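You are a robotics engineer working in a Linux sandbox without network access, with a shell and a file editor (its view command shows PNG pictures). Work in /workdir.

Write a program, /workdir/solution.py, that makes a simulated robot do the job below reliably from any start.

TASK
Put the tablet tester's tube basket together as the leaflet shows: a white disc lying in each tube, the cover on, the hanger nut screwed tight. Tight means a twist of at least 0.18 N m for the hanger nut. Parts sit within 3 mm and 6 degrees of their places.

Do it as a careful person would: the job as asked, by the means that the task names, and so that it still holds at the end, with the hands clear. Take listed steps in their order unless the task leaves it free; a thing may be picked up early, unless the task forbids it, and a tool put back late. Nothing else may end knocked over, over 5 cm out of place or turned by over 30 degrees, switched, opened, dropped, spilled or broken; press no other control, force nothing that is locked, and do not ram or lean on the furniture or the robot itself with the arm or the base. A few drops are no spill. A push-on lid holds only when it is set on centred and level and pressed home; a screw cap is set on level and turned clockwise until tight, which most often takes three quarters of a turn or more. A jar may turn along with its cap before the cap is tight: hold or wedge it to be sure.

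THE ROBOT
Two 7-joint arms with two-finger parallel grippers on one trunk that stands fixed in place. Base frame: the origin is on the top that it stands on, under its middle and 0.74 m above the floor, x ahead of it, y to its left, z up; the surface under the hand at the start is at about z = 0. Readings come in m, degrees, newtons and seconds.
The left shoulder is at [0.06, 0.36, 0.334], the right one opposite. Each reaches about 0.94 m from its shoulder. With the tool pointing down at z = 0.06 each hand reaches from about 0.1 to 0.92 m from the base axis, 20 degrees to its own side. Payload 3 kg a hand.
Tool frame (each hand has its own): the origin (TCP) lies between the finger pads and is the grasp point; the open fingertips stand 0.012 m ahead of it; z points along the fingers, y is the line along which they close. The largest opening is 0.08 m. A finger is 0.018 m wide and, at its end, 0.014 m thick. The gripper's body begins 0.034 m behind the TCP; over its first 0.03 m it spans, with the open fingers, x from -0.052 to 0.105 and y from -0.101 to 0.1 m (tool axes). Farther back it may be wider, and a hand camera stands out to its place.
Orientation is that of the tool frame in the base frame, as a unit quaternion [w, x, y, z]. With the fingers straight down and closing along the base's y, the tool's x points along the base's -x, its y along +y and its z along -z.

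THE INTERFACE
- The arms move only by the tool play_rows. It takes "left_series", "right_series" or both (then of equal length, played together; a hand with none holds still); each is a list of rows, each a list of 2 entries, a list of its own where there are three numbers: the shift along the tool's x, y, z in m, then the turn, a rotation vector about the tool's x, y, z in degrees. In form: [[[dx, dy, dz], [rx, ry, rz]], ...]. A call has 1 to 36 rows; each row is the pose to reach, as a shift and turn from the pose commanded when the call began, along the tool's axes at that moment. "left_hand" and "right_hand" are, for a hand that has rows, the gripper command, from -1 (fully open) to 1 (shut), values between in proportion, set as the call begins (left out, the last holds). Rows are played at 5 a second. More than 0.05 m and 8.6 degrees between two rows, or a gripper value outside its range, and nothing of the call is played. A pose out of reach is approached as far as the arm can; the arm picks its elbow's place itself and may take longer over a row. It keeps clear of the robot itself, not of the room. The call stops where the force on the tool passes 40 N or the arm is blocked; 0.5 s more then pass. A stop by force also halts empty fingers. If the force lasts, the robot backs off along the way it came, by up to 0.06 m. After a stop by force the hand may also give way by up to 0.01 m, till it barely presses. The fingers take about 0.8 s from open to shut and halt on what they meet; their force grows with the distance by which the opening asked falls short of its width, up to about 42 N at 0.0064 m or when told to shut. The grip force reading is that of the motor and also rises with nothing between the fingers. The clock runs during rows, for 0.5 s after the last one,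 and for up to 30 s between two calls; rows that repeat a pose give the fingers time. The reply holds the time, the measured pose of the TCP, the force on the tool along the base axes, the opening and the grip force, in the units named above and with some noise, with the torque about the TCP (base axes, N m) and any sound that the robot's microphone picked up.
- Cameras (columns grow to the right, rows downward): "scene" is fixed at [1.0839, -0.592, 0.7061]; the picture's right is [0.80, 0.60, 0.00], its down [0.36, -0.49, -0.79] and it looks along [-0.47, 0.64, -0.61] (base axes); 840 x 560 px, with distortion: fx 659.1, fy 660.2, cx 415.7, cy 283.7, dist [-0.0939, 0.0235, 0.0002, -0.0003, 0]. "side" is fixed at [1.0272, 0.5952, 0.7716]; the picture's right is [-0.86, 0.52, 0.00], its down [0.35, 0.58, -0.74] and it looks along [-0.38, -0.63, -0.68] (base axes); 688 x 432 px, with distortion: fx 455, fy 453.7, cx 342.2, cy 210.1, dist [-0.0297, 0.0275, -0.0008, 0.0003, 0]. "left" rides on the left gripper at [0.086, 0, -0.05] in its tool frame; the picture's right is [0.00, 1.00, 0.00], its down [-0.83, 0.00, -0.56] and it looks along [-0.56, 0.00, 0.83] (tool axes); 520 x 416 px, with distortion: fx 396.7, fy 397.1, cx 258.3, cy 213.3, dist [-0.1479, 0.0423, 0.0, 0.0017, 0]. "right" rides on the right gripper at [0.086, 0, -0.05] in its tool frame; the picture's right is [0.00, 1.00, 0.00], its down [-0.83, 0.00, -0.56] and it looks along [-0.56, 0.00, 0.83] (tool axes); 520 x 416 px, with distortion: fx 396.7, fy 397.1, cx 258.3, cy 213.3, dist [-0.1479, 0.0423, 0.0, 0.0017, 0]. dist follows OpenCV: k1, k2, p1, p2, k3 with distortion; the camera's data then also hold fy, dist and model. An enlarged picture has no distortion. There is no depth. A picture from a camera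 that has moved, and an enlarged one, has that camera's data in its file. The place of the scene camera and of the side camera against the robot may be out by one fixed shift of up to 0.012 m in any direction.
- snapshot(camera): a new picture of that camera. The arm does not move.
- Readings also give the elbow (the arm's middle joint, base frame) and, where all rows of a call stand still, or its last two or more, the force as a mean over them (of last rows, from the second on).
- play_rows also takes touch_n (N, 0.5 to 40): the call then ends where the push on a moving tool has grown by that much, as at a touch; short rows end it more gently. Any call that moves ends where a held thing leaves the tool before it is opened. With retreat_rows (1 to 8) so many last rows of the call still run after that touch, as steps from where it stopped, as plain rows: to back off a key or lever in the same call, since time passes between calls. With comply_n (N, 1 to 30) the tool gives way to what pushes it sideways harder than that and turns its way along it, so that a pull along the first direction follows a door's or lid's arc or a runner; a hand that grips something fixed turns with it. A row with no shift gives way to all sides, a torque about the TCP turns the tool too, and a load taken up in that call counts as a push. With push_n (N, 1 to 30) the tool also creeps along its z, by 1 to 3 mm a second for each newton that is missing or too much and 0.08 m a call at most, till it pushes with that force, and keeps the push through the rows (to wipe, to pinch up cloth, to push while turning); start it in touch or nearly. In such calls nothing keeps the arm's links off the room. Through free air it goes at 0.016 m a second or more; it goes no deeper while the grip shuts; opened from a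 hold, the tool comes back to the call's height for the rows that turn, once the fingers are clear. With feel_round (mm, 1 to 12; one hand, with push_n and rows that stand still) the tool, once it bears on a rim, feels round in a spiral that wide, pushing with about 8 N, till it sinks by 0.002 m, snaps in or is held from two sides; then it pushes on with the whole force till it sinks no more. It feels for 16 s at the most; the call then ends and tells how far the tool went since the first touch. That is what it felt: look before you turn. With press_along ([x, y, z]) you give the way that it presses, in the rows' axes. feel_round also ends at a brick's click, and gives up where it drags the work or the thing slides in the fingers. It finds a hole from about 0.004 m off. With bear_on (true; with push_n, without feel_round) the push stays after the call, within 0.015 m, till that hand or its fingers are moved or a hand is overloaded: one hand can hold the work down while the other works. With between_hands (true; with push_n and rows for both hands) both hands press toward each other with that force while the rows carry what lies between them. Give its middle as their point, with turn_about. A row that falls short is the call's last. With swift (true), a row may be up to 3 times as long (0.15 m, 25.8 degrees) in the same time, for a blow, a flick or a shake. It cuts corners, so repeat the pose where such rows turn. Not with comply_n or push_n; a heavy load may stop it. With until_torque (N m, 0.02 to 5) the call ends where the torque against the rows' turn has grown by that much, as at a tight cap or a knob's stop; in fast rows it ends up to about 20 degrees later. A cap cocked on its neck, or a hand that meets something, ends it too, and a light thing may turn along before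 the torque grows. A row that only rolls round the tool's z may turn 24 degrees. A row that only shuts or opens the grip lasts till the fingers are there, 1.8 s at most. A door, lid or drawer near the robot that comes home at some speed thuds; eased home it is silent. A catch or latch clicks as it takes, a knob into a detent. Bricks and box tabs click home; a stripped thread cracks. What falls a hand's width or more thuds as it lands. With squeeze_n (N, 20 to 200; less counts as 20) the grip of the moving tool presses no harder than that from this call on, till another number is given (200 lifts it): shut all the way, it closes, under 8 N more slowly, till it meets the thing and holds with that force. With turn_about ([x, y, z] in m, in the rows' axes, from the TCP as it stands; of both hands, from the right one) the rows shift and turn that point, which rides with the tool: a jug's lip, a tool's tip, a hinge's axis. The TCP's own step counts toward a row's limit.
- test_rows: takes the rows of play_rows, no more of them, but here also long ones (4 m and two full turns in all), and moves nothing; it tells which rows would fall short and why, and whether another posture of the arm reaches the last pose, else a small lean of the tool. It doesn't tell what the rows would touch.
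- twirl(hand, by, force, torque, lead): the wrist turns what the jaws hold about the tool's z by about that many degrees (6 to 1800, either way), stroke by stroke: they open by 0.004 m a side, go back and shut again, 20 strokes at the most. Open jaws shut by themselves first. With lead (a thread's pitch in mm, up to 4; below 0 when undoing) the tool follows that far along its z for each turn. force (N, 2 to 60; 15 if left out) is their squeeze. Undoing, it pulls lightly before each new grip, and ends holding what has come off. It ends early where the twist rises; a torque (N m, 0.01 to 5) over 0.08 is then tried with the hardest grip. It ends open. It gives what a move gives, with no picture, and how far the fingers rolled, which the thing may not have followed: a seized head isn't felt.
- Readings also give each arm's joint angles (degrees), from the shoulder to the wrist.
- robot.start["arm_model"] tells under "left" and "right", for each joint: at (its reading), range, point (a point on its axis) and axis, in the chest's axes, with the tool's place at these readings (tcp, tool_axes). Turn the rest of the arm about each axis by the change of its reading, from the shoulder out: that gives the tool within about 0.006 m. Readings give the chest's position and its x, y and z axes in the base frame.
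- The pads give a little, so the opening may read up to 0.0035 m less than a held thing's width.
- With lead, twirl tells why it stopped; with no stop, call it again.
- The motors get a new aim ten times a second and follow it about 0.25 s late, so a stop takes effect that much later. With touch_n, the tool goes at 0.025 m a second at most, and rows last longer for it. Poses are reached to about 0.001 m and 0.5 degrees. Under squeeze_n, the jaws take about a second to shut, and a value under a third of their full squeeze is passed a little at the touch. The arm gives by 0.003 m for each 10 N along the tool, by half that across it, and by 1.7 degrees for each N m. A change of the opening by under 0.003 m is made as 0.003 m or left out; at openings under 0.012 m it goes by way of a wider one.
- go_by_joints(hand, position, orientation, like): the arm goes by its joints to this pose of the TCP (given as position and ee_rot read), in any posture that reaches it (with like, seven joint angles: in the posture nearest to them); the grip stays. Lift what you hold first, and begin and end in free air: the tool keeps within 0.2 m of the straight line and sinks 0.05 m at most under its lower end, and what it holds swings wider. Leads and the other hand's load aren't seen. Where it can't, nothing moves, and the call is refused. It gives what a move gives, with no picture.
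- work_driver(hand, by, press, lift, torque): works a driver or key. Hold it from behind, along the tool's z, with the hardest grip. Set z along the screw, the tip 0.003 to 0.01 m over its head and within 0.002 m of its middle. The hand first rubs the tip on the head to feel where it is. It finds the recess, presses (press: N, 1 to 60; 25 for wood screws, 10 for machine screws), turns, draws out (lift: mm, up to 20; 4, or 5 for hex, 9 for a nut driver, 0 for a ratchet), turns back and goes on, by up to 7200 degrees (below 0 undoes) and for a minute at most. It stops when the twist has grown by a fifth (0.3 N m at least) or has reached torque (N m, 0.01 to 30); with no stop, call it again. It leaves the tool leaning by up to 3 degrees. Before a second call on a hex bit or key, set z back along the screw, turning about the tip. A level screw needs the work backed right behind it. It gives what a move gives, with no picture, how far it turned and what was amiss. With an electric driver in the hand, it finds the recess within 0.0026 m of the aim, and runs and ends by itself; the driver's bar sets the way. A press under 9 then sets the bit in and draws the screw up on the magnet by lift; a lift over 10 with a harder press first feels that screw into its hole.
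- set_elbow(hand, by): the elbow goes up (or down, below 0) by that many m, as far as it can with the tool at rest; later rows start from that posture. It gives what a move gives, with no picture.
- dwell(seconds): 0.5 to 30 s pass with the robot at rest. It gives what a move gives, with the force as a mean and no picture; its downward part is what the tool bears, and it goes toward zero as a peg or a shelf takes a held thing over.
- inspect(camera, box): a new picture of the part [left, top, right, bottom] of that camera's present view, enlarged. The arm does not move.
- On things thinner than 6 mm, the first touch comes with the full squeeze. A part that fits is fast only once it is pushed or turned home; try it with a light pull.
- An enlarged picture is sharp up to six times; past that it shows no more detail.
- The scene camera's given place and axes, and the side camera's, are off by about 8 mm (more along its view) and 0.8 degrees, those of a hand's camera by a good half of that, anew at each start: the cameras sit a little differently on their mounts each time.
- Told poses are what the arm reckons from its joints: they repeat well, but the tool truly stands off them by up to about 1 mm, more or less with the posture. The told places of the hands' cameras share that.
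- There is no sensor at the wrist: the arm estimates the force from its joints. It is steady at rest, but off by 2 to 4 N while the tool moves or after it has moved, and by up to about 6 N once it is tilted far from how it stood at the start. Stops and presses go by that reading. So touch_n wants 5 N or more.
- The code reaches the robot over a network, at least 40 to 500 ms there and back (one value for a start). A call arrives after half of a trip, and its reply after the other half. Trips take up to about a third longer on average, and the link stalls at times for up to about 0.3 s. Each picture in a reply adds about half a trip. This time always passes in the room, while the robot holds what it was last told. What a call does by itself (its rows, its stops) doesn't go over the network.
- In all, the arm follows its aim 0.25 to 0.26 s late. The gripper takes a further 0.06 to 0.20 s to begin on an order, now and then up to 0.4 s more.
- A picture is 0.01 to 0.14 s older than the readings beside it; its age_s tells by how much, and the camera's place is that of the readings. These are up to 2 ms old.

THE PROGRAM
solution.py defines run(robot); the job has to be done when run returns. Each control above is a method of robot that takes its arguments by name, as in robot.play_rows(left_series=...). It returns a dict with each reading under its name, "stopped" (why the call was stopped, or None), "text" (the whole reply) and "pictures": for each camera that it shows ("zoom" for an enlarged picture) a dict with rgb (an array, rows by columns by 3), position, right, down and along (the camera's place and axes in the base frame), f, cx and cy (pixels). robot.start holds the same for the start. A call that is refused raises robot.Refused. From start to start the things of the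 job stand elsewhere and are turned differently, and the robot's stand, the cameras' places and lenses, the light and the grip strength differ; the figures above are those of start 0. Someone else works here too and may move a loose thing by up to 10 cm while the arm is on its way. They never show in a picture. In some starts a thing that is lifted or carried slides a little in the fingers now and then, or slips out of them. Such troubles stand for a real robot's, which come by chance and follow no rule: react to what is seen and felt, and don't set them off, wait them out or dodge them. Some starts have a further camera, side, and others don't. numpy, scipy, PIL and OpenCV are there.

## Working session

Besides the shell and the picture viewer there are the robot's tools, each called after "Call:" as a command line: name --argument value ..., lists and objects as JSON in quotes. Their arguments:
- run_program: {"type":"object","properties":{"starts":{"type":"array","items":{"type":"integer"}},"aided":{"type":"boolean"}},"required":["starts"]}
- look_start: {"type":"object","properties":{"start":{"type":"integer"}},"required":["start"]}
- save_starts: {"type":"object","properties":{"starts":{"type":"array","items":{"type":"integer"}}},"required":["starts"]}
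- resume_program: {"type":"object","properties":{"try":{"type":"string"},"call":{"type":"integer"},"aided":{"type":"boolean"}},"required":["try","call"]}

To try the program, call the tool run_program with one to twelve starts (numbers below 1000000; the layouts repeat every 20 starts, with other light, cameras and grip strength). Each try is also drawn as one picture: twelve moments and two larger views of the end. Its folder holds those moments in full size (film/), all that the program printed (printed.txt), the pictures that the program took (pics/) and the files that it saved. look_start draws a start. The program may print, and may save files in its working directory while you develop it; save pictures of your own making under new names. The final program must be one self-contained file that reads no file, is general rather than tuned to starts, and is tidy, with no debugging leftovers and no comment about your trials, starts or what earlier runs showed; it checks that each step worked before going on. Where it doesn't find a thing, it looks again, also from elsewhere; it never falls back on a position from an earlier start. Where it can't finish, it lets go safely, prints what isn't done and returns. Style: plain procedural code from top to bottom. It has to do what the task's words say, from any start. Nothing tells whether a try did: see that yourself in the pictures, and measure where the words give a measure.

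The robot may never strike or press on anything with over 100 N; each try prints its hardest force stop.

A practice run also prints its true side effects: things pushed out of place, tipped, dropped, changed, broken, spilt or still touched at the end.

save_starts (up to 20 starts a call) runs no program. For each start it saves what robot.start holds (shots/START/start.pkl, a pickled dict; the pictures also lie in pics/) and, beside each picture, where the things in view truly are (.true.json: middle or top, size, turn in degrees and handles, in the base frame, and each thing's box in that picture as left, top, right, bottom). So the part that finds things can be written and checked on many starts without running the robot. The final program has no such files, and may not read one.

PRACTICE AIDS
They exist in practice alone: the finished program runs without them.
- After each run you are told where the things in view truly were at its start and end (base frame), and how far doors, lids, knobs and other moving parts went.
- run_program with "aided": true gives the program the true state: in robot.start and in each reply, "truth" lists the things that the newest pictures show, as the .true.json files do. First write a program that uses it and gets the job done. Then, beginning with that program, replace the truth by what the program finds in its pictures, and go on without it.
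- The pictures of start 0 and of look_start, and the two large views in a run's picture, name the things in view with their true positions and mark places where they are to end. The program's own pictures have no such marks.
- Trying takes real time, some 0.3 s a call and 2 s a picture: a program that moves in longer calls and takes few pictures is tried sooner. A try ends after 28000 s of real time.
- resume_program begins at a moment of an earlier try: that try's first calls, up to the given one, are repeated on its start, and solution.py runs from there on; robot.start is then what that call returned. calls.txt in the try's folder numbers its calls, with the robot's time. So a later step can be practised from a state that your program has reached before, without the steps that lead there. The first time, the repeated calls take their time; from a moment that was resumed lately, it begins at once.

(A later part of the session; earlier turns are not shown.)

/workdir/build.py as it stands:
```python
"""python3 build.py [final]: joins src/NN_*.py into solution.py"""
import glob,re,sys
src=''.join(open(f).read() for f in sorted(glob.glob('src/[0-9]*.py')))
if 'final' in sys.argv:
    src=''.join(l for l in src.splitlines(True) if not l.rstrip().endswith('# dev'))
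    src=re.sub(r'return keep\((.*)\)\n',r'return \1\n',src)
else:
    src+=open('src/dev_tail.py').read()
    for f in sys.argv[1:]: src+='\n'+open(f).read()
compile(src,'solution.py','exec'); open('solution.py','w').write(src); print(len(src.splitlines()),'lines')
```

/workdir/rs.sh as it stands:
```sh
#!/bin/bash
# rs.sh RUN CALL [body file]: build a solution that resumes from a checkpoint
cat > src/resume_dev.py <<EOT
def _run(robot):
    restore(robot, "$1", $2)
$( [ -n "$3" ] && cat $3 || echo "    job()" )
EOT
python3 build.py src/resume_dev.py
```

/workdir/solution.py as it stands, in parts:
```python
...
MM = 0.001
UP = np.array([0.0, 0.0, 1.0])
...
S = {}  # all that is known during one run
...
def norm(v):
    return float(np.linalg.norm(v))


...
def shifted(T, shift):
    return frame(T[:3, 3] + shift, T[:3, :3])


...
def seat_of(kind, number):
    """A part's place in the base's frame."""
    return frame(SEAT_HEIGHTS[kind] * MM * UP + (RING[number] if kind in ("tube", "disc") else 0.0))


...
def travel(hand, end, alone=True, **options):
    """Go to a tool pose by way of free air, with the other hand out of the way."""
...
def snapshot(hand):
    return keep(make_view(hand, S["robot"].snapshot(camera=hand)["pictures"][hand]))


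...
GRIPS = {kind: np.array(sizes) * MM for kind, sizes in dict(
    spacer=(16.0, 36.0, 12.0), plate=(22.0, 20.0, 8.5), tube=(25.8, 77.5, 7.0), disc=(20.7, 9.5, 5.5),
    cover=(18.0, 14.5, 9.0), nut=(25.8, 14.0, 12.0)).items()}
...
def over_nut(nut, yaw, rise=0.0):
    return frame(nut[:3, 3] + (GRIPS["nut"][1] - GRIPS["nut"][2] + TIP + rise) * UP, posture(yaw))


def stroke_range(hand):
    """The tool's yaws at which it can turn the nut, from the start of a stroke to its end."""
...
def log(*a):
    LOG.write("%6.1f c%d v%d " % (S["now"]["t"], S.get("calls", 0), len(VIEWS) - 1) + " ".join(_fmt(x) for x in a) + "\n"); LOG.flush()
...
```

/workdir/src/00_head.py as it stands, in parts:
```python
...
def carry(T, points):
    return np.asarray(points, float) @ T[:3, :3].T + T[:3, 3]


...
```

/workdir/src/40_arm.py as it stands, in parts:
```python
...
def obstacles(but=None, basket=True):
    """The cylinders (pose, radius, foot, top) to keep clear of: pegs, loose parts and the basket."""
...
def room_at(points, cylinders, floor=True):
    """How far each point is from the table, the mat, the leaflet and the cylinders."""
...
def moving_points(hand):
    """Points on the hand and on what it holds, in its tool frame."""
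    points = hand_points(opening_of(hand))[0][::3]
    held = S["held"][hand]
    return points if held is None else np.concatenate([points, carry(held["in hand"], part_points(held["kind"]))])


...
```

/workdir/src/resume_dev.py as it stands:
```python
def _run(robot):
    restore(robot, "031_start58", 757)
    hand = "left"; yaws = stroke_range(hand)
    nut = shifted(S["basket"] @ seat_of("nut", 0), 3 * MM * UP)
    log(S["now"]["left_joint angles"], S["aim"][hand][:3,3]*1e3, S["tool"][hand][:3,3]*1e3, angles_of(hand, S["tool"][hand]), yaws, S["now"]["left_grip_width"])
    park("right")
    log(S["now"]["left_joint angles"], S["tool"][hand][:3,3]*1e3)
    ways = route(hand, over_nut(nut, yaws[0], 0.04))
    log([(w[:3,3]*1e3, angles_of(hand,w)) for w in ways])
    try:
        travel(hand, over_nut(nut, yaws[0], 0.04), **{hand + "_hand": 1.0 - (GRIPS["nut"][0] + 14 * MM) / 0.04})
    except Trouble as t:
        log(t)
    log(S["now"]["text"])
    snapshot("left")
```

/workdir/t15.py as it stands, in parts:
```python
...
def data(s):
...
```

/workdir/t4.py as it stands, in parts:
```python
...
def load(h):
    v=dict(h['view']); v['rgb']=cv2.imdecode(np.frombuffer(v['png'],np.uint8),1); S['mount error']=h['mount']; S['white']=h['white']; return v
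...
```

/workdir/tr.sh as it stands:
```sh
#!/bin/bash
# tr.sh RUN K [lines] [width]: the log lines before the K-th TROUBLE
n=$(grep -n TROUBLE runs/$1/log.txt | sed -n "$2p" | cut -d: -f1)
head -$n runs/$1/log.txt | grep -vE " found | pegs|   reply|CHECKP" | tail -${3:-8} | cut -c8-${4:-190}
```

Call:
run_program --starts '[60,61,62,63,64,65,66,67,68,69]'

```text
start 60: the program ran to its end; ended at 1330 s after 706 calls; force stops 0; side effects: none; picture: runs/033_start60/film.png
truly, at the start (base frame, m): basket base middle [0.566, -0.021, 0.063], turned 91.0 degrees; basket spacer middle [0.582, -0.109, 0.027], turned -110.0 degrees; basket guide plate middle [0.716, 0.104, 0.019], turned -139.0 degrees; basket tube middle [0.396, -0.332, 0.012], turned -89.0 degrees; basket disc middle [0.635, 0.369, 0.01], turned 1.0 degrees; basket tube middle [0.639, -0.19, 0.048], turned -39.0 degrees; basket disc middle [0.704, -0.039, 0.014], turned -147.0 degrees; basket tube middle [0.457, -0.206, 0.048], turned 75.0 degrees; basket disc middle [0.651, 0.288, 0.014], turned -35.0 degrees; basket tube middle [0.607, -0.322, 0.048], turned 50.0 degrees; basket disc middle [0.563, 0.208, 0.014], turned 15.0 degrees; basket tube middle [0.721, -0.273, 0.048], turned 7.0 degrees; basket disc middle [0.71, 0.226, 0.014], turned 56.0 degrees; basket tube middle [0.708, -0.155, 0.048], turned 109.0 degrees; basket disc middle [0.464, 0.247, 0.014], turned -143.0 degrees; basket cover middle [0.524, 0.1, 0.016], turned 86.0 degrees
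truly, at the end (base frame, m): basket base middle [0.504, -0.027, 0.063], turned 105.0 degrees; basket spacer middle [0.503, -0.027, 0.04], turned -133.0 degrees; basket guide plate middle [0.504, -0.027, 0.068], turned -136.0 degrees; basket tube middle [0.526, -0.005, 0.054], turned -26.0 degrees; basket disc middle [0.526, -0.005, 0.02], turned -19.0 degrees; basket tube middle [0.482, -0.048, 0.054], turned 22.0 degrees; basket disc middle [0.534, -0.035, 0.02], turned -177.0 degrees; basket tube middle [0.474, -0.018, 0.054], turned 75.0 degrees; basket disc middle [0.475, -0.019, 0.02], turned -5.0 degrees; basket tube middle [0.496, 0.003, 0.054], turned 94.0 degrees; basket disc middle [0.496, 0.004, 0.02], turned 13.0 degrees; basket tube middle [0.534, -0.035, 0.054], turned -23.0 degrees; basket disc middle [0.512, -0.057, 0.02], turned 53.0 degrees; basket tube middle [0.512, -0.057, 0.054], turned 138.0 degrees; basket disc middle [0.482, -0.048, 0.02], turned -149.0 degrees; basket cover middle [0.504, -0.027, 0.1], turned 83.0 degrees
At the spacer: the basket is not where it was.
The basket is together and its nut is tight.

start 61: the program ran to its end; ended at 1383 s after 707 calls; force stops 0; side effects: none; picture: runs/033_start61/film.png
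truly, at the start (base frame, m): basket base middle [0.504, 0.013, 0.063], turned 158.0 degrees; basket spacer middle [0.597, -0.021, 0.027], turned 61.0 degrees; basket guide plate middle [0.684, 0.157, 0.018], turned 159.0 degrees; basket tube middle [0.408, -0.268, 0.048], turned 97.0 degrees; basket disc middle [0.544, 0.222, 0.014], turned 160.0 degrees; basket tube middle [0.518, -0.211, 0.048], turned 36.0 degrees; basket disc middle [0.588, 0.2, 0.014], turned -152.0 degrees; basket tube middle [0.716, 0.029, 0.012], turned -87.0 degrees; basket disc middle [0.558, 0.145, 0.014], turned -17.0 degrees; basket tube middle [0.473, -0.398, 0.039], turned -148.0 degrees; basket disc middle [0.468, 0.293, 0.014], turned 34.0 degrees; basket tube middle [0.465, -0.173, 0.048], turned -143.0 degrees; basket disc middle [0.668, 0.368, 0.014], turned 47.0 degrees; basket tube middle [0.336, -0.081, 0.013], turned 92.0 degrees; basket disc middle [0.581, 0.411, 0.01], turned 129.0 degrees; basket cover middle [0.412, 0.158, 0.016], turned 135.0 degrees
truly, at the end (base frame, m): basket base middle [0.51, 0.009, 0.063], turned 155.0 degrees; basket spacer middle [0.51, 0.009, 0.04], turned 43.0 degrees; basket guide plate middle [0.51, 0.009, 0.068], turned 155.0 degrees; basket tube middle [0.507, 0.039, 0.054], turned 117.0 degrees; basket disc middle [0.484, -0.009, 0.02], turned 114.0 degrees; basket tube middle [0.535, 0.026, 0.054], turned 41.0 degrees; basket disc middle [0.482, 0.022, 0.02], turned -132.0 degrees; basket tube middle [0.512, -0.022, 0.054], turned 48.0 degrees; basket disc middle [0.513, -0.023, 0.02], turned -12.0 degrees; basket tube middle [0.485, -0.009, 0.054], turned -82.0 degrees; basket disc middle [0.507, 0.04, 0.02], turned 6.0 degrees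; basket tube middle [0.482, 0.022, 0.054], turned 133.0 degrees; basket disc middle [0.535, 0.027, 0.02], turned 39.0 degrees; basket tube middle [0.538, -0.004, 0.054], turned 126.0 degrees; basket disc middle [0.538, -0.005, 0.02], turned -21.0 degrees; basket cover middle [0.51, 0.009, 0.1], turned 118.0 degrees
At the nut: the nut is no longer where it was.
The basket is together and its nut is tight.

start 62: the program ran to its end; ended at 1281 s after 601 calls; force stops 0; side effects: none; picture: runs/033_start62/film.png
truly, at the start (base frame, m): basket base middle [0.601, 0.09, 0.063], turned 179.0 degrees; basket spacer middle [0.569, 0.0, 0.027], turned -83.0 degrees; basket guide plate middle [0.736, 0.179, 0.017], turned -123.0 degrees; basket tube middle [0.706, -0.285, 0.048], turned -28.0 degrees; basket disc middle [0.453, 0.288, 0.014], turned -120.0 degrees; basket tube middle [0.716, -0.029, 0.048], turned -106.0 degrees; basket disc middle [0.551, 0.349, 0.014], turned -90.0 degrees; basket tube middle [0.47, -0.155, 0.048], turned 60.0 degrees; basket disc middle [0.718, 0.047, 0.014], turned -4.0 degrees; basket tube middle [0.486, -0.246, 0.048], turned 11.0 degrees; basket disc middle [0.462, 0.371, 0.014], turned -35.0 degrees; basket tube middle [0.404, -0.036, 0.012], turned -104.0 degrees; basket disc middle [0.699, 0.4, 0.014], turned -65.0 degrees; basket tube middle [0.699, -0.175, 0.048], turned 68.0 degrees; basket disc middle [0.67, 0.464, 0.01], turned -179.0 degrees; basket cover middle [0.591, 0.264, 0.016], turned -74.0 degrees
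truly, at the end (base frame, m): basket base middle [0.619, 0.08, 0.063], turned 146.0 degrees; basket spacer middle [0.619, 0.08, 0.04], turned -102.0 degrees; basket guide plate middle [0.619, 0.08, 0.068], turned -94.0 degrees; basket tube middle [0.591, 0.066, 0.054], turned -62.0 degrees; basket disc middle [0.593, 0.097, 0.02], turned -166.0 degrees; basket tube middle [0.617, 0.049, 0.054], turned 175.0 degrees; basket disc middle [0.591, 0.066, 0.02], turned -125.0 degrees; basket tube middle [0.621, 0.111, 0.054], turned 70.0 degrees; basket disc middle [0.617, 0.049, 0.02], turned 24.0 degrees; basket tube middle [0.647, 0.094, 0.054], turned -23.0 degrees; basket disc middle [0.647, 0.094, 0.02], turned -69.0 degrees; basket tube middle [0.645, 0.063, 0.054], turned 40.0 degrees; basket disc middle [0.621, 0.111, 0.02], turned -127.0 degrees; basket tube middle [0.593, 0.097, 0.054], turned 20.0 degrees; basket disc middle [0.645, 0.062, 0.02], turned 73.0 degrees; basket cover middle [0.619, 0.08, 0.1], turned -100.0 degrees
The basket is together and its nut is tight.

start 63: the program ran to its end; ended at 1394 s after 638 calls; force stops 0; side effects: none; picture: runs/033_start63/film.png
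truly, at the start (base frame, m): basket base middle [0.672, -0.025, 0.063], turned 41.0 degrees; basket spacer middle [0.541, -0.081, 0.027], turned -100.0 degrees; basket guide plate middle [0.64, 0.11, 0.019], turned 90.0 degrees; basket tube middle [0.681, -0.286, 0.048], turned 152.0 degrees; basket disc middle [0.721, 0.075, 0.014], turned 92.0 degrees; basket tube middle [0.491, -0.166, 0.048], turned 78.0 degrees; basket disc middle [0.504, 0.14, 0.014], turned -31.0 degrees; basket tube middle [0.607, -0.268, 0.048], turned -138.0 degrees; basket disc middle [0.44, 0.2, 0.01], turned 134.0 degrees; basket tube middle [0.646, -0.402, 0.048], turned -30.0 degrees; basket disc middle [0.702, 0.196, 0.014], turned 98.0 degrees; basket tube middle [0.471, 0.068, 0.048], turned -69.0 degrees; basket disc middle [0.426, -0.062, 0.005], turned 59.0 degrees; basket tube middle [0.705, -0.169, 0.048], turned -66.0 degrees; basket disc middle [0.49, 0.25, 0.014], turned -152.0 degrees; basket cover middle [0.583, 0.35, 0.016], turned 152.0 degrees
truly, at the end (base frame, m): basket base middle [0.681, -0.01, 0.063], turned 11.0 degrees; basket spacer middle [0.681, -0.01, 0.04], turned -131.0 degrees; basket guide plate middle [0.681, -0.01, 0.068], turned 11.0 degrees; basket tube middle [0.661, 0.013, 0.054], turned 89.0 degrees; basket disc middle [0.651, -0.016, 0.02], turned 74.0 degrees; basket tube middle [0.712, -0.004, 0.054], turned 45.0 degrees; basket disc middle [0.712, -0.004, 0.02], turned -110.0 degrees; basket tube middle [0.691, 0.02, 0.054], turned -53.0 degrees; basket disc middle [0.702, -0.034, 0.02], turned 14.0 degrees; basket tube middle [0.671, -0.039, 0.054], turned -94.0 degrees; basket disc middle [0.691, 0.02, 0.02], turned 80.0 degrees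; basket tube middle [0.702, -0.033, 0.054], turned -104.0 degrees; basket disc middle [0.671, -0.039, 0.02], turned 64.0 degrees; basket tube middle [0.651, -0.016, 0.054], turned -100.0 degrees; basket disc middle [0.661, 0.014, 0.02], turned 177.0 degrees; basket cover middle [0.681, -0.01, 0.1], turned 118.0 degrees
At the plate: the nut is no longer where it was.
The basket is together and its nut is tight.

start 64: the program ran to its end; ended at 1379 s after 648 calls; force stops 0; side effects: none; picture: runs/033_start64/film.png
truly, at the start (base frame, m): basket base middle [0.576, 0.028, 0.063], turned 89.0 degrees; basket spacer middle [0.585, -0.053, 0.027], turned -47.0 degrees; basket guide plate middle [0.45, 0.046, 0.018], turned 92.0 degrees; basket tube middle [0.495, -0.259, 0.048], turned -32.0 degrees; basket disc middle [0.578, 0.366, 0.014], turned 154.0 degrees; basket tube middle [0.416, -0.043, 0.013], turned 89.0 degrees; basket disc middle [0.485, 0.125, 0.014], turned -32.0 degrees; basket tube middle [0.62, -0.101, 0.048], turned 133.0 degrees; basket disc middle [0.462, 0.252, 0.014], turned -15.0 degrees; basket tube middle [0.633, -0.302, 0.048], turned -31.0 degrees; basket disc middle [0.632, 0.253, 0.014], turned -88.0 degrees; basket tube middle [0.404, -0.225, 0.012], turned 90.0 degrees; basket disc middle [0.51, 0.365, 0.014], turned 118.0 degrees; basket tube middle [0.694, -0.156, 0.048], turned 7.0 degrees; basket disc middle [0.659, 0.31, 0.014], turned 28.0 degrees; basket cover middle [0.544, 0.225, 0.016], turned 8.0 degrees
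truly, at the end (base frame, m): basket base middle [0.599, 0.021, 0.063], turned 57.0 degrees; basket spacer middle [0.599, 0.021, 0.04], turned -79.0 degrees; basket guide plate middle [0.599, 0.021, 0.068], turned 57.0 degrees; basket tube middle [0.582, -0.005, 0.054], turned -50.0 degrees; basket disc middle [0.63, 0.019, 0.02], turned 137.0 degrees; basket tube middle [0.613, -0.006, 0.054], turned -142.0 degrees; basket disc middle [0.583, -0.005, 0.02], turned -65.0 degrees; basket tube middle [0.616, 0.047, 0.054], turned 100.0 degrees; basket disc middle [0.585, 0.048, 0.02], turned -46.0 degrees; basket tube middle [0.568, 0.022, 0.054], turned -20.0 degrees; basket disc middle [0.616, 0.047, 0.02], turned -119.0 degrees; basket tube middle [0.63, 0.019, 0.054], turned -128.0 degrees; basket disc middle [0.613, -0.007, 0.02], turned 87.0 degrees; basket tube middle [0.585, 0.049, 0.054], turned -26.0 degrees; basket disc middle [0.568, 0.022, 0.02], turned -4.0 degrees; basket cover middle [0.599, 0.021, 0.1], turned -40.0 degrees
The basket is together and its nut is tight.

start 65: the program ran to its end; ended at 1379 s after 741 calls; force stops 0; side effects: none; picture: runs/033_start65/film.png
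truly, at the start (base frame, m): basket base middle [0.579, -0.011, 0.063], turned 7.0 degrees; basket spacer middle [0.656, 0.009, 0.027], turned -165.0 degrees; basket guide plate middle [0.684, 0.175, 0.019], turned 138.0 degrees; basket tube middle [0.703, -0.26, 0.048], turned 16.0 degrees; basket disc middle [0.598, 0.356, 0.014], turned -90.0 degrees; basket tube middle [0.664, -0.116, 0.048], turned 90.0 degrees; basket disc middle [0.646, 0.08, 0.014], turned -53.0 degrees; basket tube middle [0.461, -0.031, 0.048], turned -18.0 degrees; basket disc middle [0.72, 0.3, 0.014], turned 145.0 degrees; basket tube middle [0.462, -0.32, 0.048], turned 98.0 degrees; basket disc middle [0.63, 0.27, 0.014], turned -87.0 degrees; basket tube middle [0.564, -0.106, 0.048], turned -63.0 degrees; basket disc middle [0.503, 0.082, 0.014], turned 101.0 degrees; basket tube middle [0.704, 0.043, 0.048], turned -136.0 degrees; basket disc middle [0.488, 0.38, 0.014], turned -146.0 degrees; basket cover middle [0.464, 0.267, 0.016], turned 67.0 degrees
truly, at the end (base frame, m): basket base middle [0.589, 0.001, 0.063], turned -17.0 degrees; basket spacer middle [0.589, 0.001, 0.04], turned -167.0 degrees; basket guide plate middle [0.589, 0.001, 0.068], turned 103.0 degrees; basket tube middle [0.596, -0.03, 0.054], turned 13.0 degrees; basket disc middle [0.566, -0.02, 0.02], turned -157.0 degrees; basket tube middle [0.582, 0.031, 0.054], turned 28.0 degrees; basket disc middle [0.613, 0.022, 0.02], turned -70.0 degrees; basket tube middle [0.612, 0.022, 0.054], turned 10.0 degrees; basket disc middle [0.596, -0.029, 0.02], turned 107.0 degrees; basket tube middle [0.56, 0.01, 0.054], turned 51.0 degrees; basket disc middle [0.559, 0.011, 0.02], turned -134.0 degrees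; basket tube middle [0.619, -0.008, 0.054], turned -110.0 degrees; basket disc middle [0.583, 0.031, 0.02], turned 69.0 degrees; basket tube middle [0.566, -0.02, 0.054], turned -169.0 degrees; basket disc middle [0.62, -0.008, 0.02], turned 152.0 degrees; basket cover middle [0.589, 0.001, 0.1], turned 49.0 degrees
At the spacer: the left arm was stopped on its way.
At the plate: the left arm was stopped on its way.
At the tube: the right arm was stopped on its way.
At the disc: the left arm was stopped on its way.
The basket is together and its nut is tight.

start 66: the program ran to its end; ended at 1725 s after 833 calls; force stops 0; side effects: none; picture: runs/033_start66/film.png
truly, at the start (base frame, m): basket base middle [0.57, 0.071, 0.063], turned 91.0 degrees; basket spacer middle [0.591, -0.035, 0.027], turned 76.0 degrees; basket guide plate middle [0.731, 0.126, 0.019], turned -57.0 degrees; basket tube middle [0.729, -0.352, 0.013], turned -177.0 degrees; basket disc middle [0.67, 0.413, 0.014], turned 131.0 degrees; basket tube middle [0.713, -0.04, 0.048], turned 88.0 degrees; basket disc middle [0.556, 0.441, 0.014], turned -117.0 degrees; basket tube middle [0.711, -0.102, 0.048], turned -109.0 degrees; basket disc middle [0.649, 0.241, 0.014], turned 46.0 degrees; basket tube middle [0.507, -0.191, 0.048], turned -56.0 degrees; basket disc middle [0.44, 0.328, 0.01], turned 39.0 degrees; basket tube middle [0.469, -0.095, 0.048], turned 72.0 degrees; basket disc middle [0.517, 0.341, 0.014], turned 40.0 degrees; basket tube middle [0.55, 0.187, 0.048], turned 17.0 degrees; basket disc middle [0.717, 0.242, 0.014], turned -15.0 degrees; basket cover middle [0.45, 0.097, 0.016], turned -95.0 degrees
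truly, at the end (base frame, m): basket base middle [0.598, 0.064, 0.063], turned 51.0 degrees; basket spacer middle [0.599, 0.064, 0.04], turned 39.0 degrees; basket guide plate middle [0.599, 0.063, 0.068], turned -69.0 degrees; basket tube middle [0.629, 0.058, 0.054], turned 161.0 degrees; basket disc middle [0.618, 0.087, 0.02], turned 95.0 degrees; basket tube middle [0.61, 0.034, 0.054], turned 18.0 degrees; basket disc middle [0.609, 0.035, 0.02], turned -143.0 degrees; basket tube middle [0.579, 0.039, 0.054], turned -134.0 degrees; basket disc middle [0.568, 0.068, 0.02], turned 0.0 degrees; basket tube middle [0.568, 0.068, 0.054], turned -110.0 degrees; basket disc middle [0.629, 0.059, 0.02], turned -113.0 degrees; basket tube middle [0.588, 0.092, 0.054], turned -30.0 degrees; basket disc middle [0.587, 0.092, 0.02], turned -3.0 degrees; basket tube middle [0.618, 0.087, 0.054], turned -21.0 degrees; basket disc middle [0.579, 0.039, 0.02], turned -88.0 degrees; basket cover middle [0.599, 0.063, 0.1], turned -134.0 degrees
At the plate: the left arm was stopped on its way.
At the nut: the right arm was stopped on its way.
At the nut: the right arm was stopped on its way.
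At the nut: the left arm fell short on its way.
At the nut: the left arm fell short on its way.
The basket is together and its nut is tight.

start 67: the program ran to its end; ended at 1574 s after 806 calls; force stops 0; side effects: none; picture: runs/033_start67/film.png
truly, at the start (base frame, m): basket base middle [0.565, 0.031, 0.063], turned 91.0 degrees; basket spacer middle [0.66, 0.054, 0.027], turned 72.0 degrees; basket guide plate middle [0.721, 0.187, 0.019], turned 76.0 degrees; basket tube middle [0.488, -0.258, 0.048], turned 28.0 degrees; basket disc middle [0.713, 0.386, 0.014], turned -124.0 degrees; basket tube middle [0.727, -0.221, 0.048], turned 165.0 degrees; basket disc middle [0.539, 0.13, 0.014], turned -127.0 degrees; basket tube middle [0.573, -0.223, 0.048], turned 175.0 degrees; basket disc middle [0.666, 0.3, 0.014], turned 173.0 degrees; basket tube middle [0.652, -0.315, 0.048], turned 43.0 degrees; basket disc middle [0.505, 0.201, 0.014], turned -175.0 degrees; basket tube middle [0.697, -0.091, 0.048], turned -98.0 degrees; basket disc middle [0.438, 0.065, 0.01], turned -137.0 degrees; basket tube middle [0.709, -0.161, 0.048], turned -61.0 degrees; basket disc middle [0.668, 0.402, 0.014], turned -96.0 degrees; basket cover middle [0.548, 0.413, 0.016], turned 114.0 degrees
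truly, at the end (base frame, m): basket base middle [0.581, 0.025, 0.063], turned 66.0 degrees; basket spacer middle [0.581, 0.025, 0.04], turned 58.0 degrees; basket guide plate middle [0.581, 0.025, 0.068], turned 66.0 degrees; basket tube middle [0.55, 0.022, 0.054], turned -12.0 degrees; basket disc middle [0.593, 0.054, 0.02], turned -149.0 degrees; basket tube middle [0.612, 0.029, 0.054], turned 172.0 degrees; basket disc middle [0.612, 0.029, 0.02], turned -139.0 degrees; basket tube middle [0.569, -0.003, 0.054], turned -100.0 degrees; basket disc middle [0.563, 0.05, 0.02], turned 164.0 degrees; basket tube middle [0.563, 0.05, 0.054], turned 12.0 degrees; basket disc middle [0.569, -0.003, 0.02], turned 161.0 degrees; basket tube middle [0.594, 0.054, 0.054], turned -123.0 degrees; basket disc middle [0.599, 0.0, 0.02], turned 78.0 degrees; basket tube middle [0.599, 0.0, 0.054], turned -115.0 degrees; basket disc middle [0.55, 0.022, 0.02], turned -153.0 degrees; basket cover middle [0.581, 0.025, 0.1], turned 91.0 degrees
At the plate: the left arm was stopped on its way.
At the disc: the left arm was stopped on its way.
At the disc: the disc is no longer where it was.
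At the nut: the right arm was stopped on its way.
The basket is together and its nut is tight.

start 68: the program ran to its end; ended at 1494 s after 775 calls; force stops 0; side effects: none; picture: runs/033_start68/film.png
truly, at the start (base frame, m): basket base middle [0.568, -0.029, 0.063], turned 90.0 degrees; basket spacer middle [0.649, -0.072, 0.027], turned -109.0 degrees; basket guide plate middle [0.548, 0.102, 0.019], turned -173.0 degrees; basket tube middle [0.624, -0.382, 0.048], turned -95.0 degrees; basket disc middle [0.461, 0.218, 0.014], turned 16.0 degrees; basket tube middle [0.691, 0.029, 0.048], turned -78.0 degrees; basket disc middle [0.715, 0.239, 0.014], turned 85.0 degrees; basket tube middle [0.485, -0.263, 0.048], turned -124.0 degrees; basket disc middle [0.482, -0.047, 0.014], turned 91.0 degrees; basket tube middle [0.676, -0.448, 0.012], turned 0.0 degrees; basket disc middle [0.512, 0.267, 0.014], turned 91.0 degrees; basket tube middle [0.703, -0.141, 0.048], turned 177.0 degrees; basket disc middle [0.45, 0.171, 0.014], turned -99.0 degrees; basket tube middle [0.505, -0.213, 0.048], turned -18.0 degrees; basket disc middle [0.574, 0.224, 0.014], turned 40.0 degrees; basket cover middle [0.598, 0.362, 0.015], turned 39.0 degrees
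truly, at the end (base frame, m): basket base middle [0.572, -0.026, 0.063], turned 94.0 degrees; basket spacer middle [0.572, -0.026, 0.04], turned -71.0 degrees; basket guide plate middle [0.572, -0.026, 0.068], turned -146.0 degrees; basket tube middle [0.546, -0.043, 0.054], turned -40.0 degrees; basket disc middle [0.546, -0.043, 0.02], turned 20.0 degrees; basket tube middle [0.6, -0.04, 0.054], turned 0.0 degrees; basket disc middle [0.598, -0.009, 0.02], turned 87.0 degrees; basket tube middle [0.544, -0.012, 0.054], turned 153.0 degrees; basket disc middle [0.574, -0.057, 0.02], turned -120.0 degrees; basket tube middle [0.598, -0.009, 0.054], turned -119.0 degrees; basket disc middle [0.6, -0.041, 0.02], turned 59.0 degrees; basket tube middle [0.574, -0.057, 0.054], turned -89.0 degrees; basket disc middle [0.544, -0.012, 0.02], turned -126.0 degrees; basket tube middle [0.57, 0.005, 0.054], turned -15.0 degrees; basket disc middle [0.57, 0.005, 0.02], turned 29.0 degrees; basket cover middle [0.572, -0.026, 0.1], turned 43.0 degrees
At the tube: the right arm was stopped on its way.
At the tube: the right arm was stopped on its way.
At the nut: the nut is not on its post.
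The basket is together and its nut is tight.

start 69: the program ran to its end; ended at 1281 s after 585 calls; force stops 0; side effects: none; picture: runs/033_start69/film.png
truly, at the start (base frame, m): basket base middle [0.555, -0.02, 0.063], turned 88.0 degrees; basket spacer middle [0.632, -0.067, 0.027], turned 153.0 degrees; basket guide plate middle [0.725, 0.056, 0.018], turned -141.0 degrees; basket tube middle [0.56, -0.321, 0.048], turned 179.0 degrees; basket disc middle [0.463, 0.06, 0.014], turned 138.0 degrees; basket tube middle [0.458, -0.065, 0.048], turned 87.0 degrees; basket disc middle [0.47, 0.254, 0.014], turned 51.0 degrees; basket tube middle [0.651, -0.236, 0.048], turned 60.0 degrees; basket disc middle [0.5, 0.309, 0.014], turned -89.0 degrees; basket tube middle [0.613, -0.398, 0.048], turned 16.0 degrees; basket disc middle [0.737, 0.312, 0.01], turned 88.0 degrees; basket tube middle [0.701, -0.05, 0.048], turned -98.0 degrees; basket disc middle [0.588, 0.324, 0.014], turned 13.0 degrees; basket tube middle [0.477, -0.185, 0.048], turned -93.0 degrees; basket disc middle [0.437, 0.021, 0.014], turned 104.0 degrees; basket cover middle [0.576, 0.115, 0.016], turned -154.0 degrees
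truly, at the end (base frame, m): basket base middle [0.56, -0.007, 0.063], turned 71.0 degrees; basket spacer middle [0.559, -0.006, 0.04], turned 104.0 degrees; basket guide plate middle [0.559, -0.006, 0.068], turned -169.0 degrees; basket tube middle [0.57, 0.023, 0.054], turned -171.0 degrees; basket disc middle [0.58, -0.03, 0.02], turned 120.0 degrees; basket tube middle [0.529, -0.012, 0.054], turned 83.0 degrees; basket disc middle [0.57, 0.023, 0.02], turned 1.0 degrees; basket tube middle [0.539, 0.017, 0.054], turned 41.0 degrees; basket disc middle [0.529, -0.013, 0.02], turned -112.0 degrees; basket tube middle [0.58, -0.031, 0.054], turned -33.0 degrees; basket disc middle [0.59, -0.002, 0.02], turned 118.0 degrees; basket tube middle [0.59, -0.001, 0.054], turned -103.0 degrees; basket disc middle [0.55, -0.036, 0.02], turned -37.0 degrees; basket tube middle [0.549, -0.036, 0.054], turned -97.0 degrees; basket cover middle [0.559, -0.007, 0.1], turned -173.0 degrees; hanger nut middle [0.56, -0.007, 0.129], turned -25.0 degrees
The basket is together and its nut is tight.
```

```bash
cd /workdir; for s in 60 61 62 63 64 65 66 67 68 69; do echo "== $s"; grep -E "stroke|lag|nut on" runs/033_start$s/log.txt | tail -9 | awk '/stroke/{printf "  | %s turned %s tq %s", $5,$6,$(NF-1)} /nut on/{printf " rise %s base %s",$12,$16} /lag/{printf " lag %s %s\n",$5,$6}'; done
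```

```text
== 60
  | False turned 215.87 tq -0.02 rise -0.59 base 106.29 lag -4.10 False
  | True turned 75.97 tq 0.22 rise -0.31 base 108.29 lag -4.03 False
  | False turned 71.09 tq 0.44 rise -0.47 base 104.11 lag 57.94 True
== 61
  | False turned 215.62 tq 0.11 rise 0.05 base 33.69 lag -0.32 False
  | True turned 155.26 tq 0.05 rise -0.30 base 35.85 lag 3.11 False
  | False turned 71.48 tq 0.37 rise -0.21 base 35.06 lag 54.68 True
== 62
  | False turned 216.01 tq 0.00 rise 0.20 base 40.07 lag 4.38 False
  | True turned 186.09 tq -0.07 rise 0.13 base 36.73 lag 25.94 False
  | False turned 71.28 tq 0.23 rise 0.01 base 26.17 lag 61.19 True
== 63
  | False turned 216.05 tq 0.07 rise 0.08 base 30.98 lag -4.76 False
  | True turned 152.51 tq -0.03 rise -0.16 base 30.35 lag 10.63 False
  | False turned 71.31 tq 0.18 rise -0.11 base 10.90 lag 43.34 True
== 64
  | False turned 216.16 tq -0.10 rise -0.21 base 72.85 lag 1.58 False
  | True turned 61.01 tq 0.11 rise -0.11 base 68.19 lag 1.17 False
  | False turned 71.14 tq 0.36 rise -0.55 base 57.34 lag 40.76 True
== 65
  | False turned 216.05 tq 0.04 rise 0.01 base -1.16 lag 4.63 False
  | True turned 159.71 tq 0.03 rise -0.29 base -2.50 lag 9.55 False
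  | False turned 71.10 tq 0.36 rise -0.03 base -17.74 lag 55.57 True
== 66
  | False turned 215.85 tq -0.02 rise -0.13 base 58.93 lag 13.34 False
  | True turned 166.30 tq 0.07 rise -0.37 base 60.71 lag -3.48 False
  | False turned 71.39 tq 0.49 rise -0.36 base 50.77 lag 60.84 True
== 67
  | False turned 215.87 tq 0.23 rise 0.06 base 79.16 lag -3.04 False
  | True turned 147.49 tq 0.38 rise -0.16 base 75.54 lag 7.11 False
  | False turned 71.16 tq 0.66 rise -0.08 base 66.37 lag 48.06 True
== 68
  | False turned 215.96 tq 0.01 rise -0.17 base 89.00 lag 12.13 False
  | True turned 124.70 tq 0.03 rise -0.32 base 95.12 lag -8.92 False
  | False turned 71.56 tq 0.32 rise -0.63 base 93.67 lag 43.42 True
== 69
  | False turned 216.13 tq 0.03 rise -0.24 base 84.06 lag -6.67 False
  | True turned 136.20 tq 0.04 rise -0.45 base 82.85 lag 6.91 False
  | False turned 71.42 tq 0.23 rise -0.57 base 70.61 lag 47.82 True
```

```bash
cd /workdir && grep -h -B2 "TROUBLE.*\(stopped\|fell\)" runs/033_start6*/log.txt | grep -v "^--\|TROUBLE" | cut -c1-150; echo; ./tr.sh 033_start68 3 7 | cut -c1-220; grep -c settling runs/033_start6*/log.txt
```

```text
 117.6 c58 v24 stopped left stopped in row 4 (left hand): the held thing left the tool; the commanded pose is now the measured one [-0.40 0.30 0.50]
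 117.6 c58 v24 MISS [-0.11 0.19 0.31 -0.28 0.12 -0.07] [9.20 47.60 25.10 91.70 -25.40 46.40 -90.10]
 282.1 c138 v51 stopped left stopped in row 4 (left hand): the held thing left the tool; the commanded pose is now the measured one [-0.80 -0.90 -0.50
 282.1 c138 v51 MISS [-0.50 0.08 -0.08 0.01 0.20 0.02] [-15.20 46.80 34.70 101.30 -36.80 44.00 -36.50]
 603.3 c324 v110 stopped right stopped in row 6 (right hand): the held thing left the tool; the commanded pose is now the measured one [2.70 0.70 0.40
 603.3 c324 v110 MISS [105.41 -225.25 8.28 0.33 -0.08 -52.23] [-20.80 27.70 33.70 101.50 -18.00 56.20 4.80]
 916.9 c513 v181 stopped left stopped in row 14 (left hand): the held thing left the tool; the commanded pose is now the measured one [0.40 0.30 -0.60
 916.9 c513 v181 MISS [50.34 141.61 7.52 -0.05 -0.16 9.45] [-109.50 -42.60 125.80 104.30 41.50 55.40 -29.80]
 208.0 c95 v35 stopped left stopped in row 4 (left hand): the held thing left the tool; the commanded pose is now the measured one [-0.40 1.50 -1.70]
 208.0 c95 v35 MISS [-0.35 -0.12 -0.57 0.02 -0.00 -0.07] [13.70 55.50 6.70 71.60 -2.30 63.60 -10.90]
 978.1 c504 v173 stopped right stopped in row 6 (right hand): the held thing left the tool; the commanded pose is now the measured one [0.20 -0.70 -1.
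 978.1 c504 v173 MISS [-76.17 -274.26 8.72 -0.07 -0.10 -1.34] [-21.10 3.50 40.30 144.90 -4.10 32.40 -82.40]
1165.3 c577 v198 stopped right stopped in row 4 (right hand): the held thing left the tool; the commanded pose is now the measured one [-0.10 -0.90 -2
1165.3 c577 v198 MISS [-77.49 -274.88 -11.11 -0.02 -0.08 -1.47] [-15.10 6.40 34.00 145.30 -7.10 29.40 -80.10]
1293.0 c640 v219 settling [0.51 -1.12 7.28 -0.52 -0.27 -0.19]
1294.7 c641 v219 MISS [0.51 -1.02 7.18 -0.52 -0.27 -0.19] [15.40 19.10 14.40 119.40 -6.40 41.70 67.10]
1301.9 c646 v219 settling [-0.31 -1.08 -6.00 0.62 0.08 0.05]
1303.6 c647 v219 MISS [-0.31 -0.88 -6.00 0.62 0.08 0.05] [7.60 12.60 23.00 103.40 11.80 94.90 29.50]
 235.4 c109 v38 stopped left stopped in row 15 (left hand): the held thing left the tool; the commanded pose is now the measured one [-2.20 -0.80 -0.6
 235.4 c109 v38 MISS [-44.79 -149.69 119.60 21.36 -8.90 -63.51] [-38.80 2.50 66.20 145.80 -0.60 34.00 -116.40]
 845.8 c440 v148 stopped left stopped in row 9 (left hand): the held thing left the tool; the commanded pose is now the measured one [-1.50 0.70 0.00]
 845.8 c440 v148 MISS [-6.77 162.65 8.36 -0.15 0.21 -23.43] [-103.70 -29.00 121.50 124.00 35.50 45.80 -102.10]
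1177.1 c625 v218 stopped right stopped in row 4 (right hand): the held thing left the tool; the commanded pose is now the measured one [-0.10 -0.30 -1
1177.1 c625 v218 MISS [-0.31 0.09 0.38 -0.16 0.02 0.02] [-62.50 43.30 60.10 137.90 -68.50 39.80 -23.00]
 353.6 c178 v59 stopped right stopped in row 20 (right hand): the held thing left the tool; the commanded pose is now the measured one [-0.40 -0.40 -0
 353.6 c178 v59 MISS [9.65 -37.54 7.70 -0.14 0.04 -8.53] [15.10 10.20 14.70 122.10 -3.40 48.20 -35.30]
 589.1 c295 v97 stopped right stopped in row 28 (right hand): the held thing left the tool; the commanded pose is now the measured one [-4.40 -2.70 2.
 589.1 c295 v97 MISS [0.60 -0.11 101.63 0.32 0.00 0.07] [-20.40 8.70 24.00 132.50 39.70 68.50 -140.80]

c578 v200 foot 5.88 0.30
c580 v200 stroke False 134.86 [568.20 -29.00 125.91] [568.90 -28.50 126.11] [-2.50 -1.10 9.20] -0.05 25.20
c585 v201 basket 0.78 change [-0.22 0.15 0.50 0.00 -0.00 -0.01]
c585 v201 check nut 0 0.92 [0.43 0.32 5.13 -0.05 0.11 -0.00] 
c590 v202 basket 0.83 change [0.32 -0.40 -0.16 -0.01 -0.01 -0.22]
c590 v202 nut on post 0.36 [568.25 -29.77 112.01] rise 5.15 ring 147.26 base 89.74  []
c590 v202 TROUBLE the nut is not on its post
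runs/033_start60/log.txt:12
runs/033_start61/log.txt:8
runs/033_start62/log.txt:11
runs/033_start63/log.txt:10
runs/033_start64/log.txt:12
runs/033_start65/log.txt:14
runs/033_start66/log.txt:15
runs/033_start67/log.txt:12
runs/033_start68/log.txt:11
runs/033_start69/log.txt:13
```

```bash
cd /workdir && cat > src/b1.txt <<'EOF'
    hand = "left"; yaws = stroke_range(hand)
    log(robot.start["right_position"], S["tool"]["right"][:3,3], robot.start["left_position"], S["tool"]["left"][:3,3])
    if norm(np.array(robot.start.get("right_position")) - S["tool"]["right"][:3,3]) > 0.004: return
    nut = shifted(S["basket"] @ seat_of("nut", 0), 3 * MM * UP)
    try:
        travel(hand, over_nut(nut, yaws[0], 0.04), **{hand + "_hand": 1.0 - (GRIPS["nut"][0] + 14 * MM) / 0.04})
    except Trouble as t:
        log(t)
    log(S["now"]["text"])
    snapshot("left")
    r = robot.inspect(camera="scene", box=[300, 150, 600, 350])
EOF
./rs.sh 030_start41 570 src/b1.txt; sed -n '569,573p' runs/030_start41/calls.txt; grep CHECKP runs/030_start41/log.txt | sed -n '16,19p'; sed -i 's/restore(robot, "030_start41", 570)/restore(robot, "030_start41", 571)/' solution.py
```

```text
2237 lines
569 1049.1 s play_rows
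570 1050.4 s play_rows
571 1050.6 s inspect
572 1055.8 s play_rows
573 1060.8 s play_rows
 962.3 c530 v183 CHECKPOINT 530 fitted 15
1050.4 c571 v195 CHECKPOINT 571 fitted 16
1060.8 c573 v195 CHECKPOINT 573 fitted 16
1067.8 c578 v195 CHECKPOINT 578 fitted 15
```

Call:
resume_program --try "030_start41" --call 570

```text
start 41: the program ran to its end; ended at 1065 s after 6 calls; force stops 0; side effects: wb hanger is still touched; wb spacer does not stay where it was left; wb disc5 does not stay where it was left; wb disc4 does not stay where it was left; wb disc2 does not stay where it was left; wb tube2 does not stay where it was left; picture: runs/034_start41/film.png
truly, at the start (base frame, m): basket base middle [0.504, 0.013, 0.063], turned 158.0 degrees; basket spacer middle [0.597, -0.021, 0.027], turned 61.0 degrees; basket guide plate middle [0.683, 0.157, 0.018], turned 159.0 degrees; basket tube middle [0.408, -0.268, 0.048], turned 97.0 degrees; basket disc middle [0.544, 0.222, 0.014], turned 160.0 degrees; basket tube middle [0.518, -0.211, 0.048], turned 36.0 degrees; basket disc middle [0.588, 0.2, 0.014], turned -152.0 degrees; basket tube middle [0.716, 0.029, 0.012], turned -87.0 degrees; basket disc middle [0.558, 0.145, 0.014], turned -17.0 degrees; basket tube middle [0.473, -0.398, 0.039], turned -148.0 degrees; basket disc middle [0.468, 0.293, 0.014], turned 34.0 degrees; basket tube middle [0.465, -0.173, 0.048], turned -143.0 degrees; basket disc middle [0.668, 0.368, 0.014], turned 47.0 degrees; basket tube middle [0.336, -0.081, 0.013], turned 92.0 degrees; basket disc middle [0.58, 0.411, 0.01], turned 129.0 degrees; basket cover middle [0.412, 0.158, 0.016], turned 135.0 degrees
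truly, at the end (base frame, m): basket base middle [0.507, 0.008, 0.066], turned 158.0 degrees; basket spacer middle [0.506, 0.01, 0.043], turned 52.0 degrees; basket guide plate middle [0.507, 0.007, 0.071], turned 158.0 degrees; basket tube middle [0.477, 0.02, 0.059], turned 90.0 degrees; basket disc middle [0.48, -0.007, 0.022], turned 167.0 degrees; basket tube middle [0.502, 0.04, 0.06], turned 164.0 degrees; basket disc middle [0.476, 0.024, 0.025], turned 175.0 degrees; basket tube middle [0.51, -0.022, 0.054], turned 83.0 degrees; basket disc middle [0.509, -0.019, 0.02], turned -7.0 degrees; basket tube middle [0.481, -0.01, 0.056], turned -80.0 degrees; basket disc middle [0.53, 0.031, 0.024], turned 41.0 degrees; basket tube middle [0.531, 0.028, 0.058], turned -135.0 degrees; basket disc middle [0.5, 0.043, 0.026], turned 11.0 degrees; basket tube middle [0.535, -0.003, 0.055], turned -86.0 degrees; basket disc middle [0.533, 0.0, 0.021], turned -5.0 degrees; basket cover middle [0.508, 0.005, 0.103], turned 126.0 degrees
```

```bash
cd /workdir && python3 build.py; cut -c1-900 runs/034_start41/log.txt | head -24; cat > t17.py <<'EOF'
from dv import *
np.set_printoptions(precision=1,suppress=True)
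for run,c in (('031_start58',757),('030_start41',571)):
    d=pickle.load(open(f'runs/{run}/data.pkl','rb'))
    S.clear(); S.update(pickle.loads(d['checkpoints'][c]))
    hand='left'; yaws=stroke_range(hand)
    nut = shifted(S["basket"] @ seat_of("nut", 0), 3 * MM * UP)
    end=over_nut(nut, yaws[0], 0.04)
    print(S['nut tried'],[(o[1:]) for o in obstacles()[-5:]], room_at(carry(end,moving_points(hand)),obstacles()).min(), S['basket'][:3,3], carry(end,moving_points(hand))[:,2].min())
EOF
python3 t17.py
```

```text
2223 lines
1050.4 c571 v-1 [0.50 0.01 0.18] [0.51 0.01 0.18] [0.40 0.60 0.32] [0.40 0.60 0.32]
1055.6 c572 v-1 settling [-0.70 -0.20 -2.41 0.34 0.00 -0.23]
1062.2 c574 v-1 settling [1.71 -0.58 6.67 -0.46 -0.57 0.36]
1063.9 c575 v-1 MISS [1.61 -0.38 6.57 -0.57 -0.60 0.33] [23.00 16.10 14.90 124.20 -6.30 39.50 67.60]
1063.9 c575 v-1 the left arm fell short on its way
1063.9 c575 v-1 t: 1063.9
left_position: [0.5066, 0.0129, 0.17]
left_ee_rot: [0.004, -0.22, 0.976, -0.006]
left_ft_force: [5.0, 5.0, 15.6]
left_mean force: [5.0, 4.97, 15.79]
left_wrist_torque: [-0.46, 0.05, 0.09]
left_grip_width: 0.0397
left_finger_force: 0.0
left_joint angles: [23.0, 16.1, 14.9, 124.2, -6.3, 39.5, 67.6]
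left_elbow: [0.2031, 0.276, 0.615]
right_position: [0.3994, -0.6006, 0.3176]
right_ee_rot: [0.0, 0.002, 1.0, 0.002]
right_ft_force: [0.5, -1.8, -0.7]
right_mean force: [0.4, -1.81, -0.63]
right_wrist_torque: [0.05, -0.05, -0.16]
right_grip_width: 0.0321
right_finger_force: 0.0
right_joint angles: [-5.6, -24.7, -28.2, 143.5, -13.1, 59.5, -24.6]
right_elbow: [-0.01, -0.3919, 0.651]
True [(0.048, 0.0, 0.08600000000000001), (0.013000000000000001, 0.0, 0.149), (0.006, 0.0, 0.066), (0.006, 0.0, 0.066), (0.006, 0.0, 0.066)] 0.14297461309422 [0.6 0.  0. ] 0.15197461309422
True [(0.048, 0.0, 0.08600000000000001), (0.013000000000000001, 0.0, 0.149), (0.006, 0.0, 0.066), (0.006, 0.0, 0.066), (0.006, 0.0, 0.066)] 0.14319638536309046 [0.5 0.  0. ] 0.15219638536309046
```

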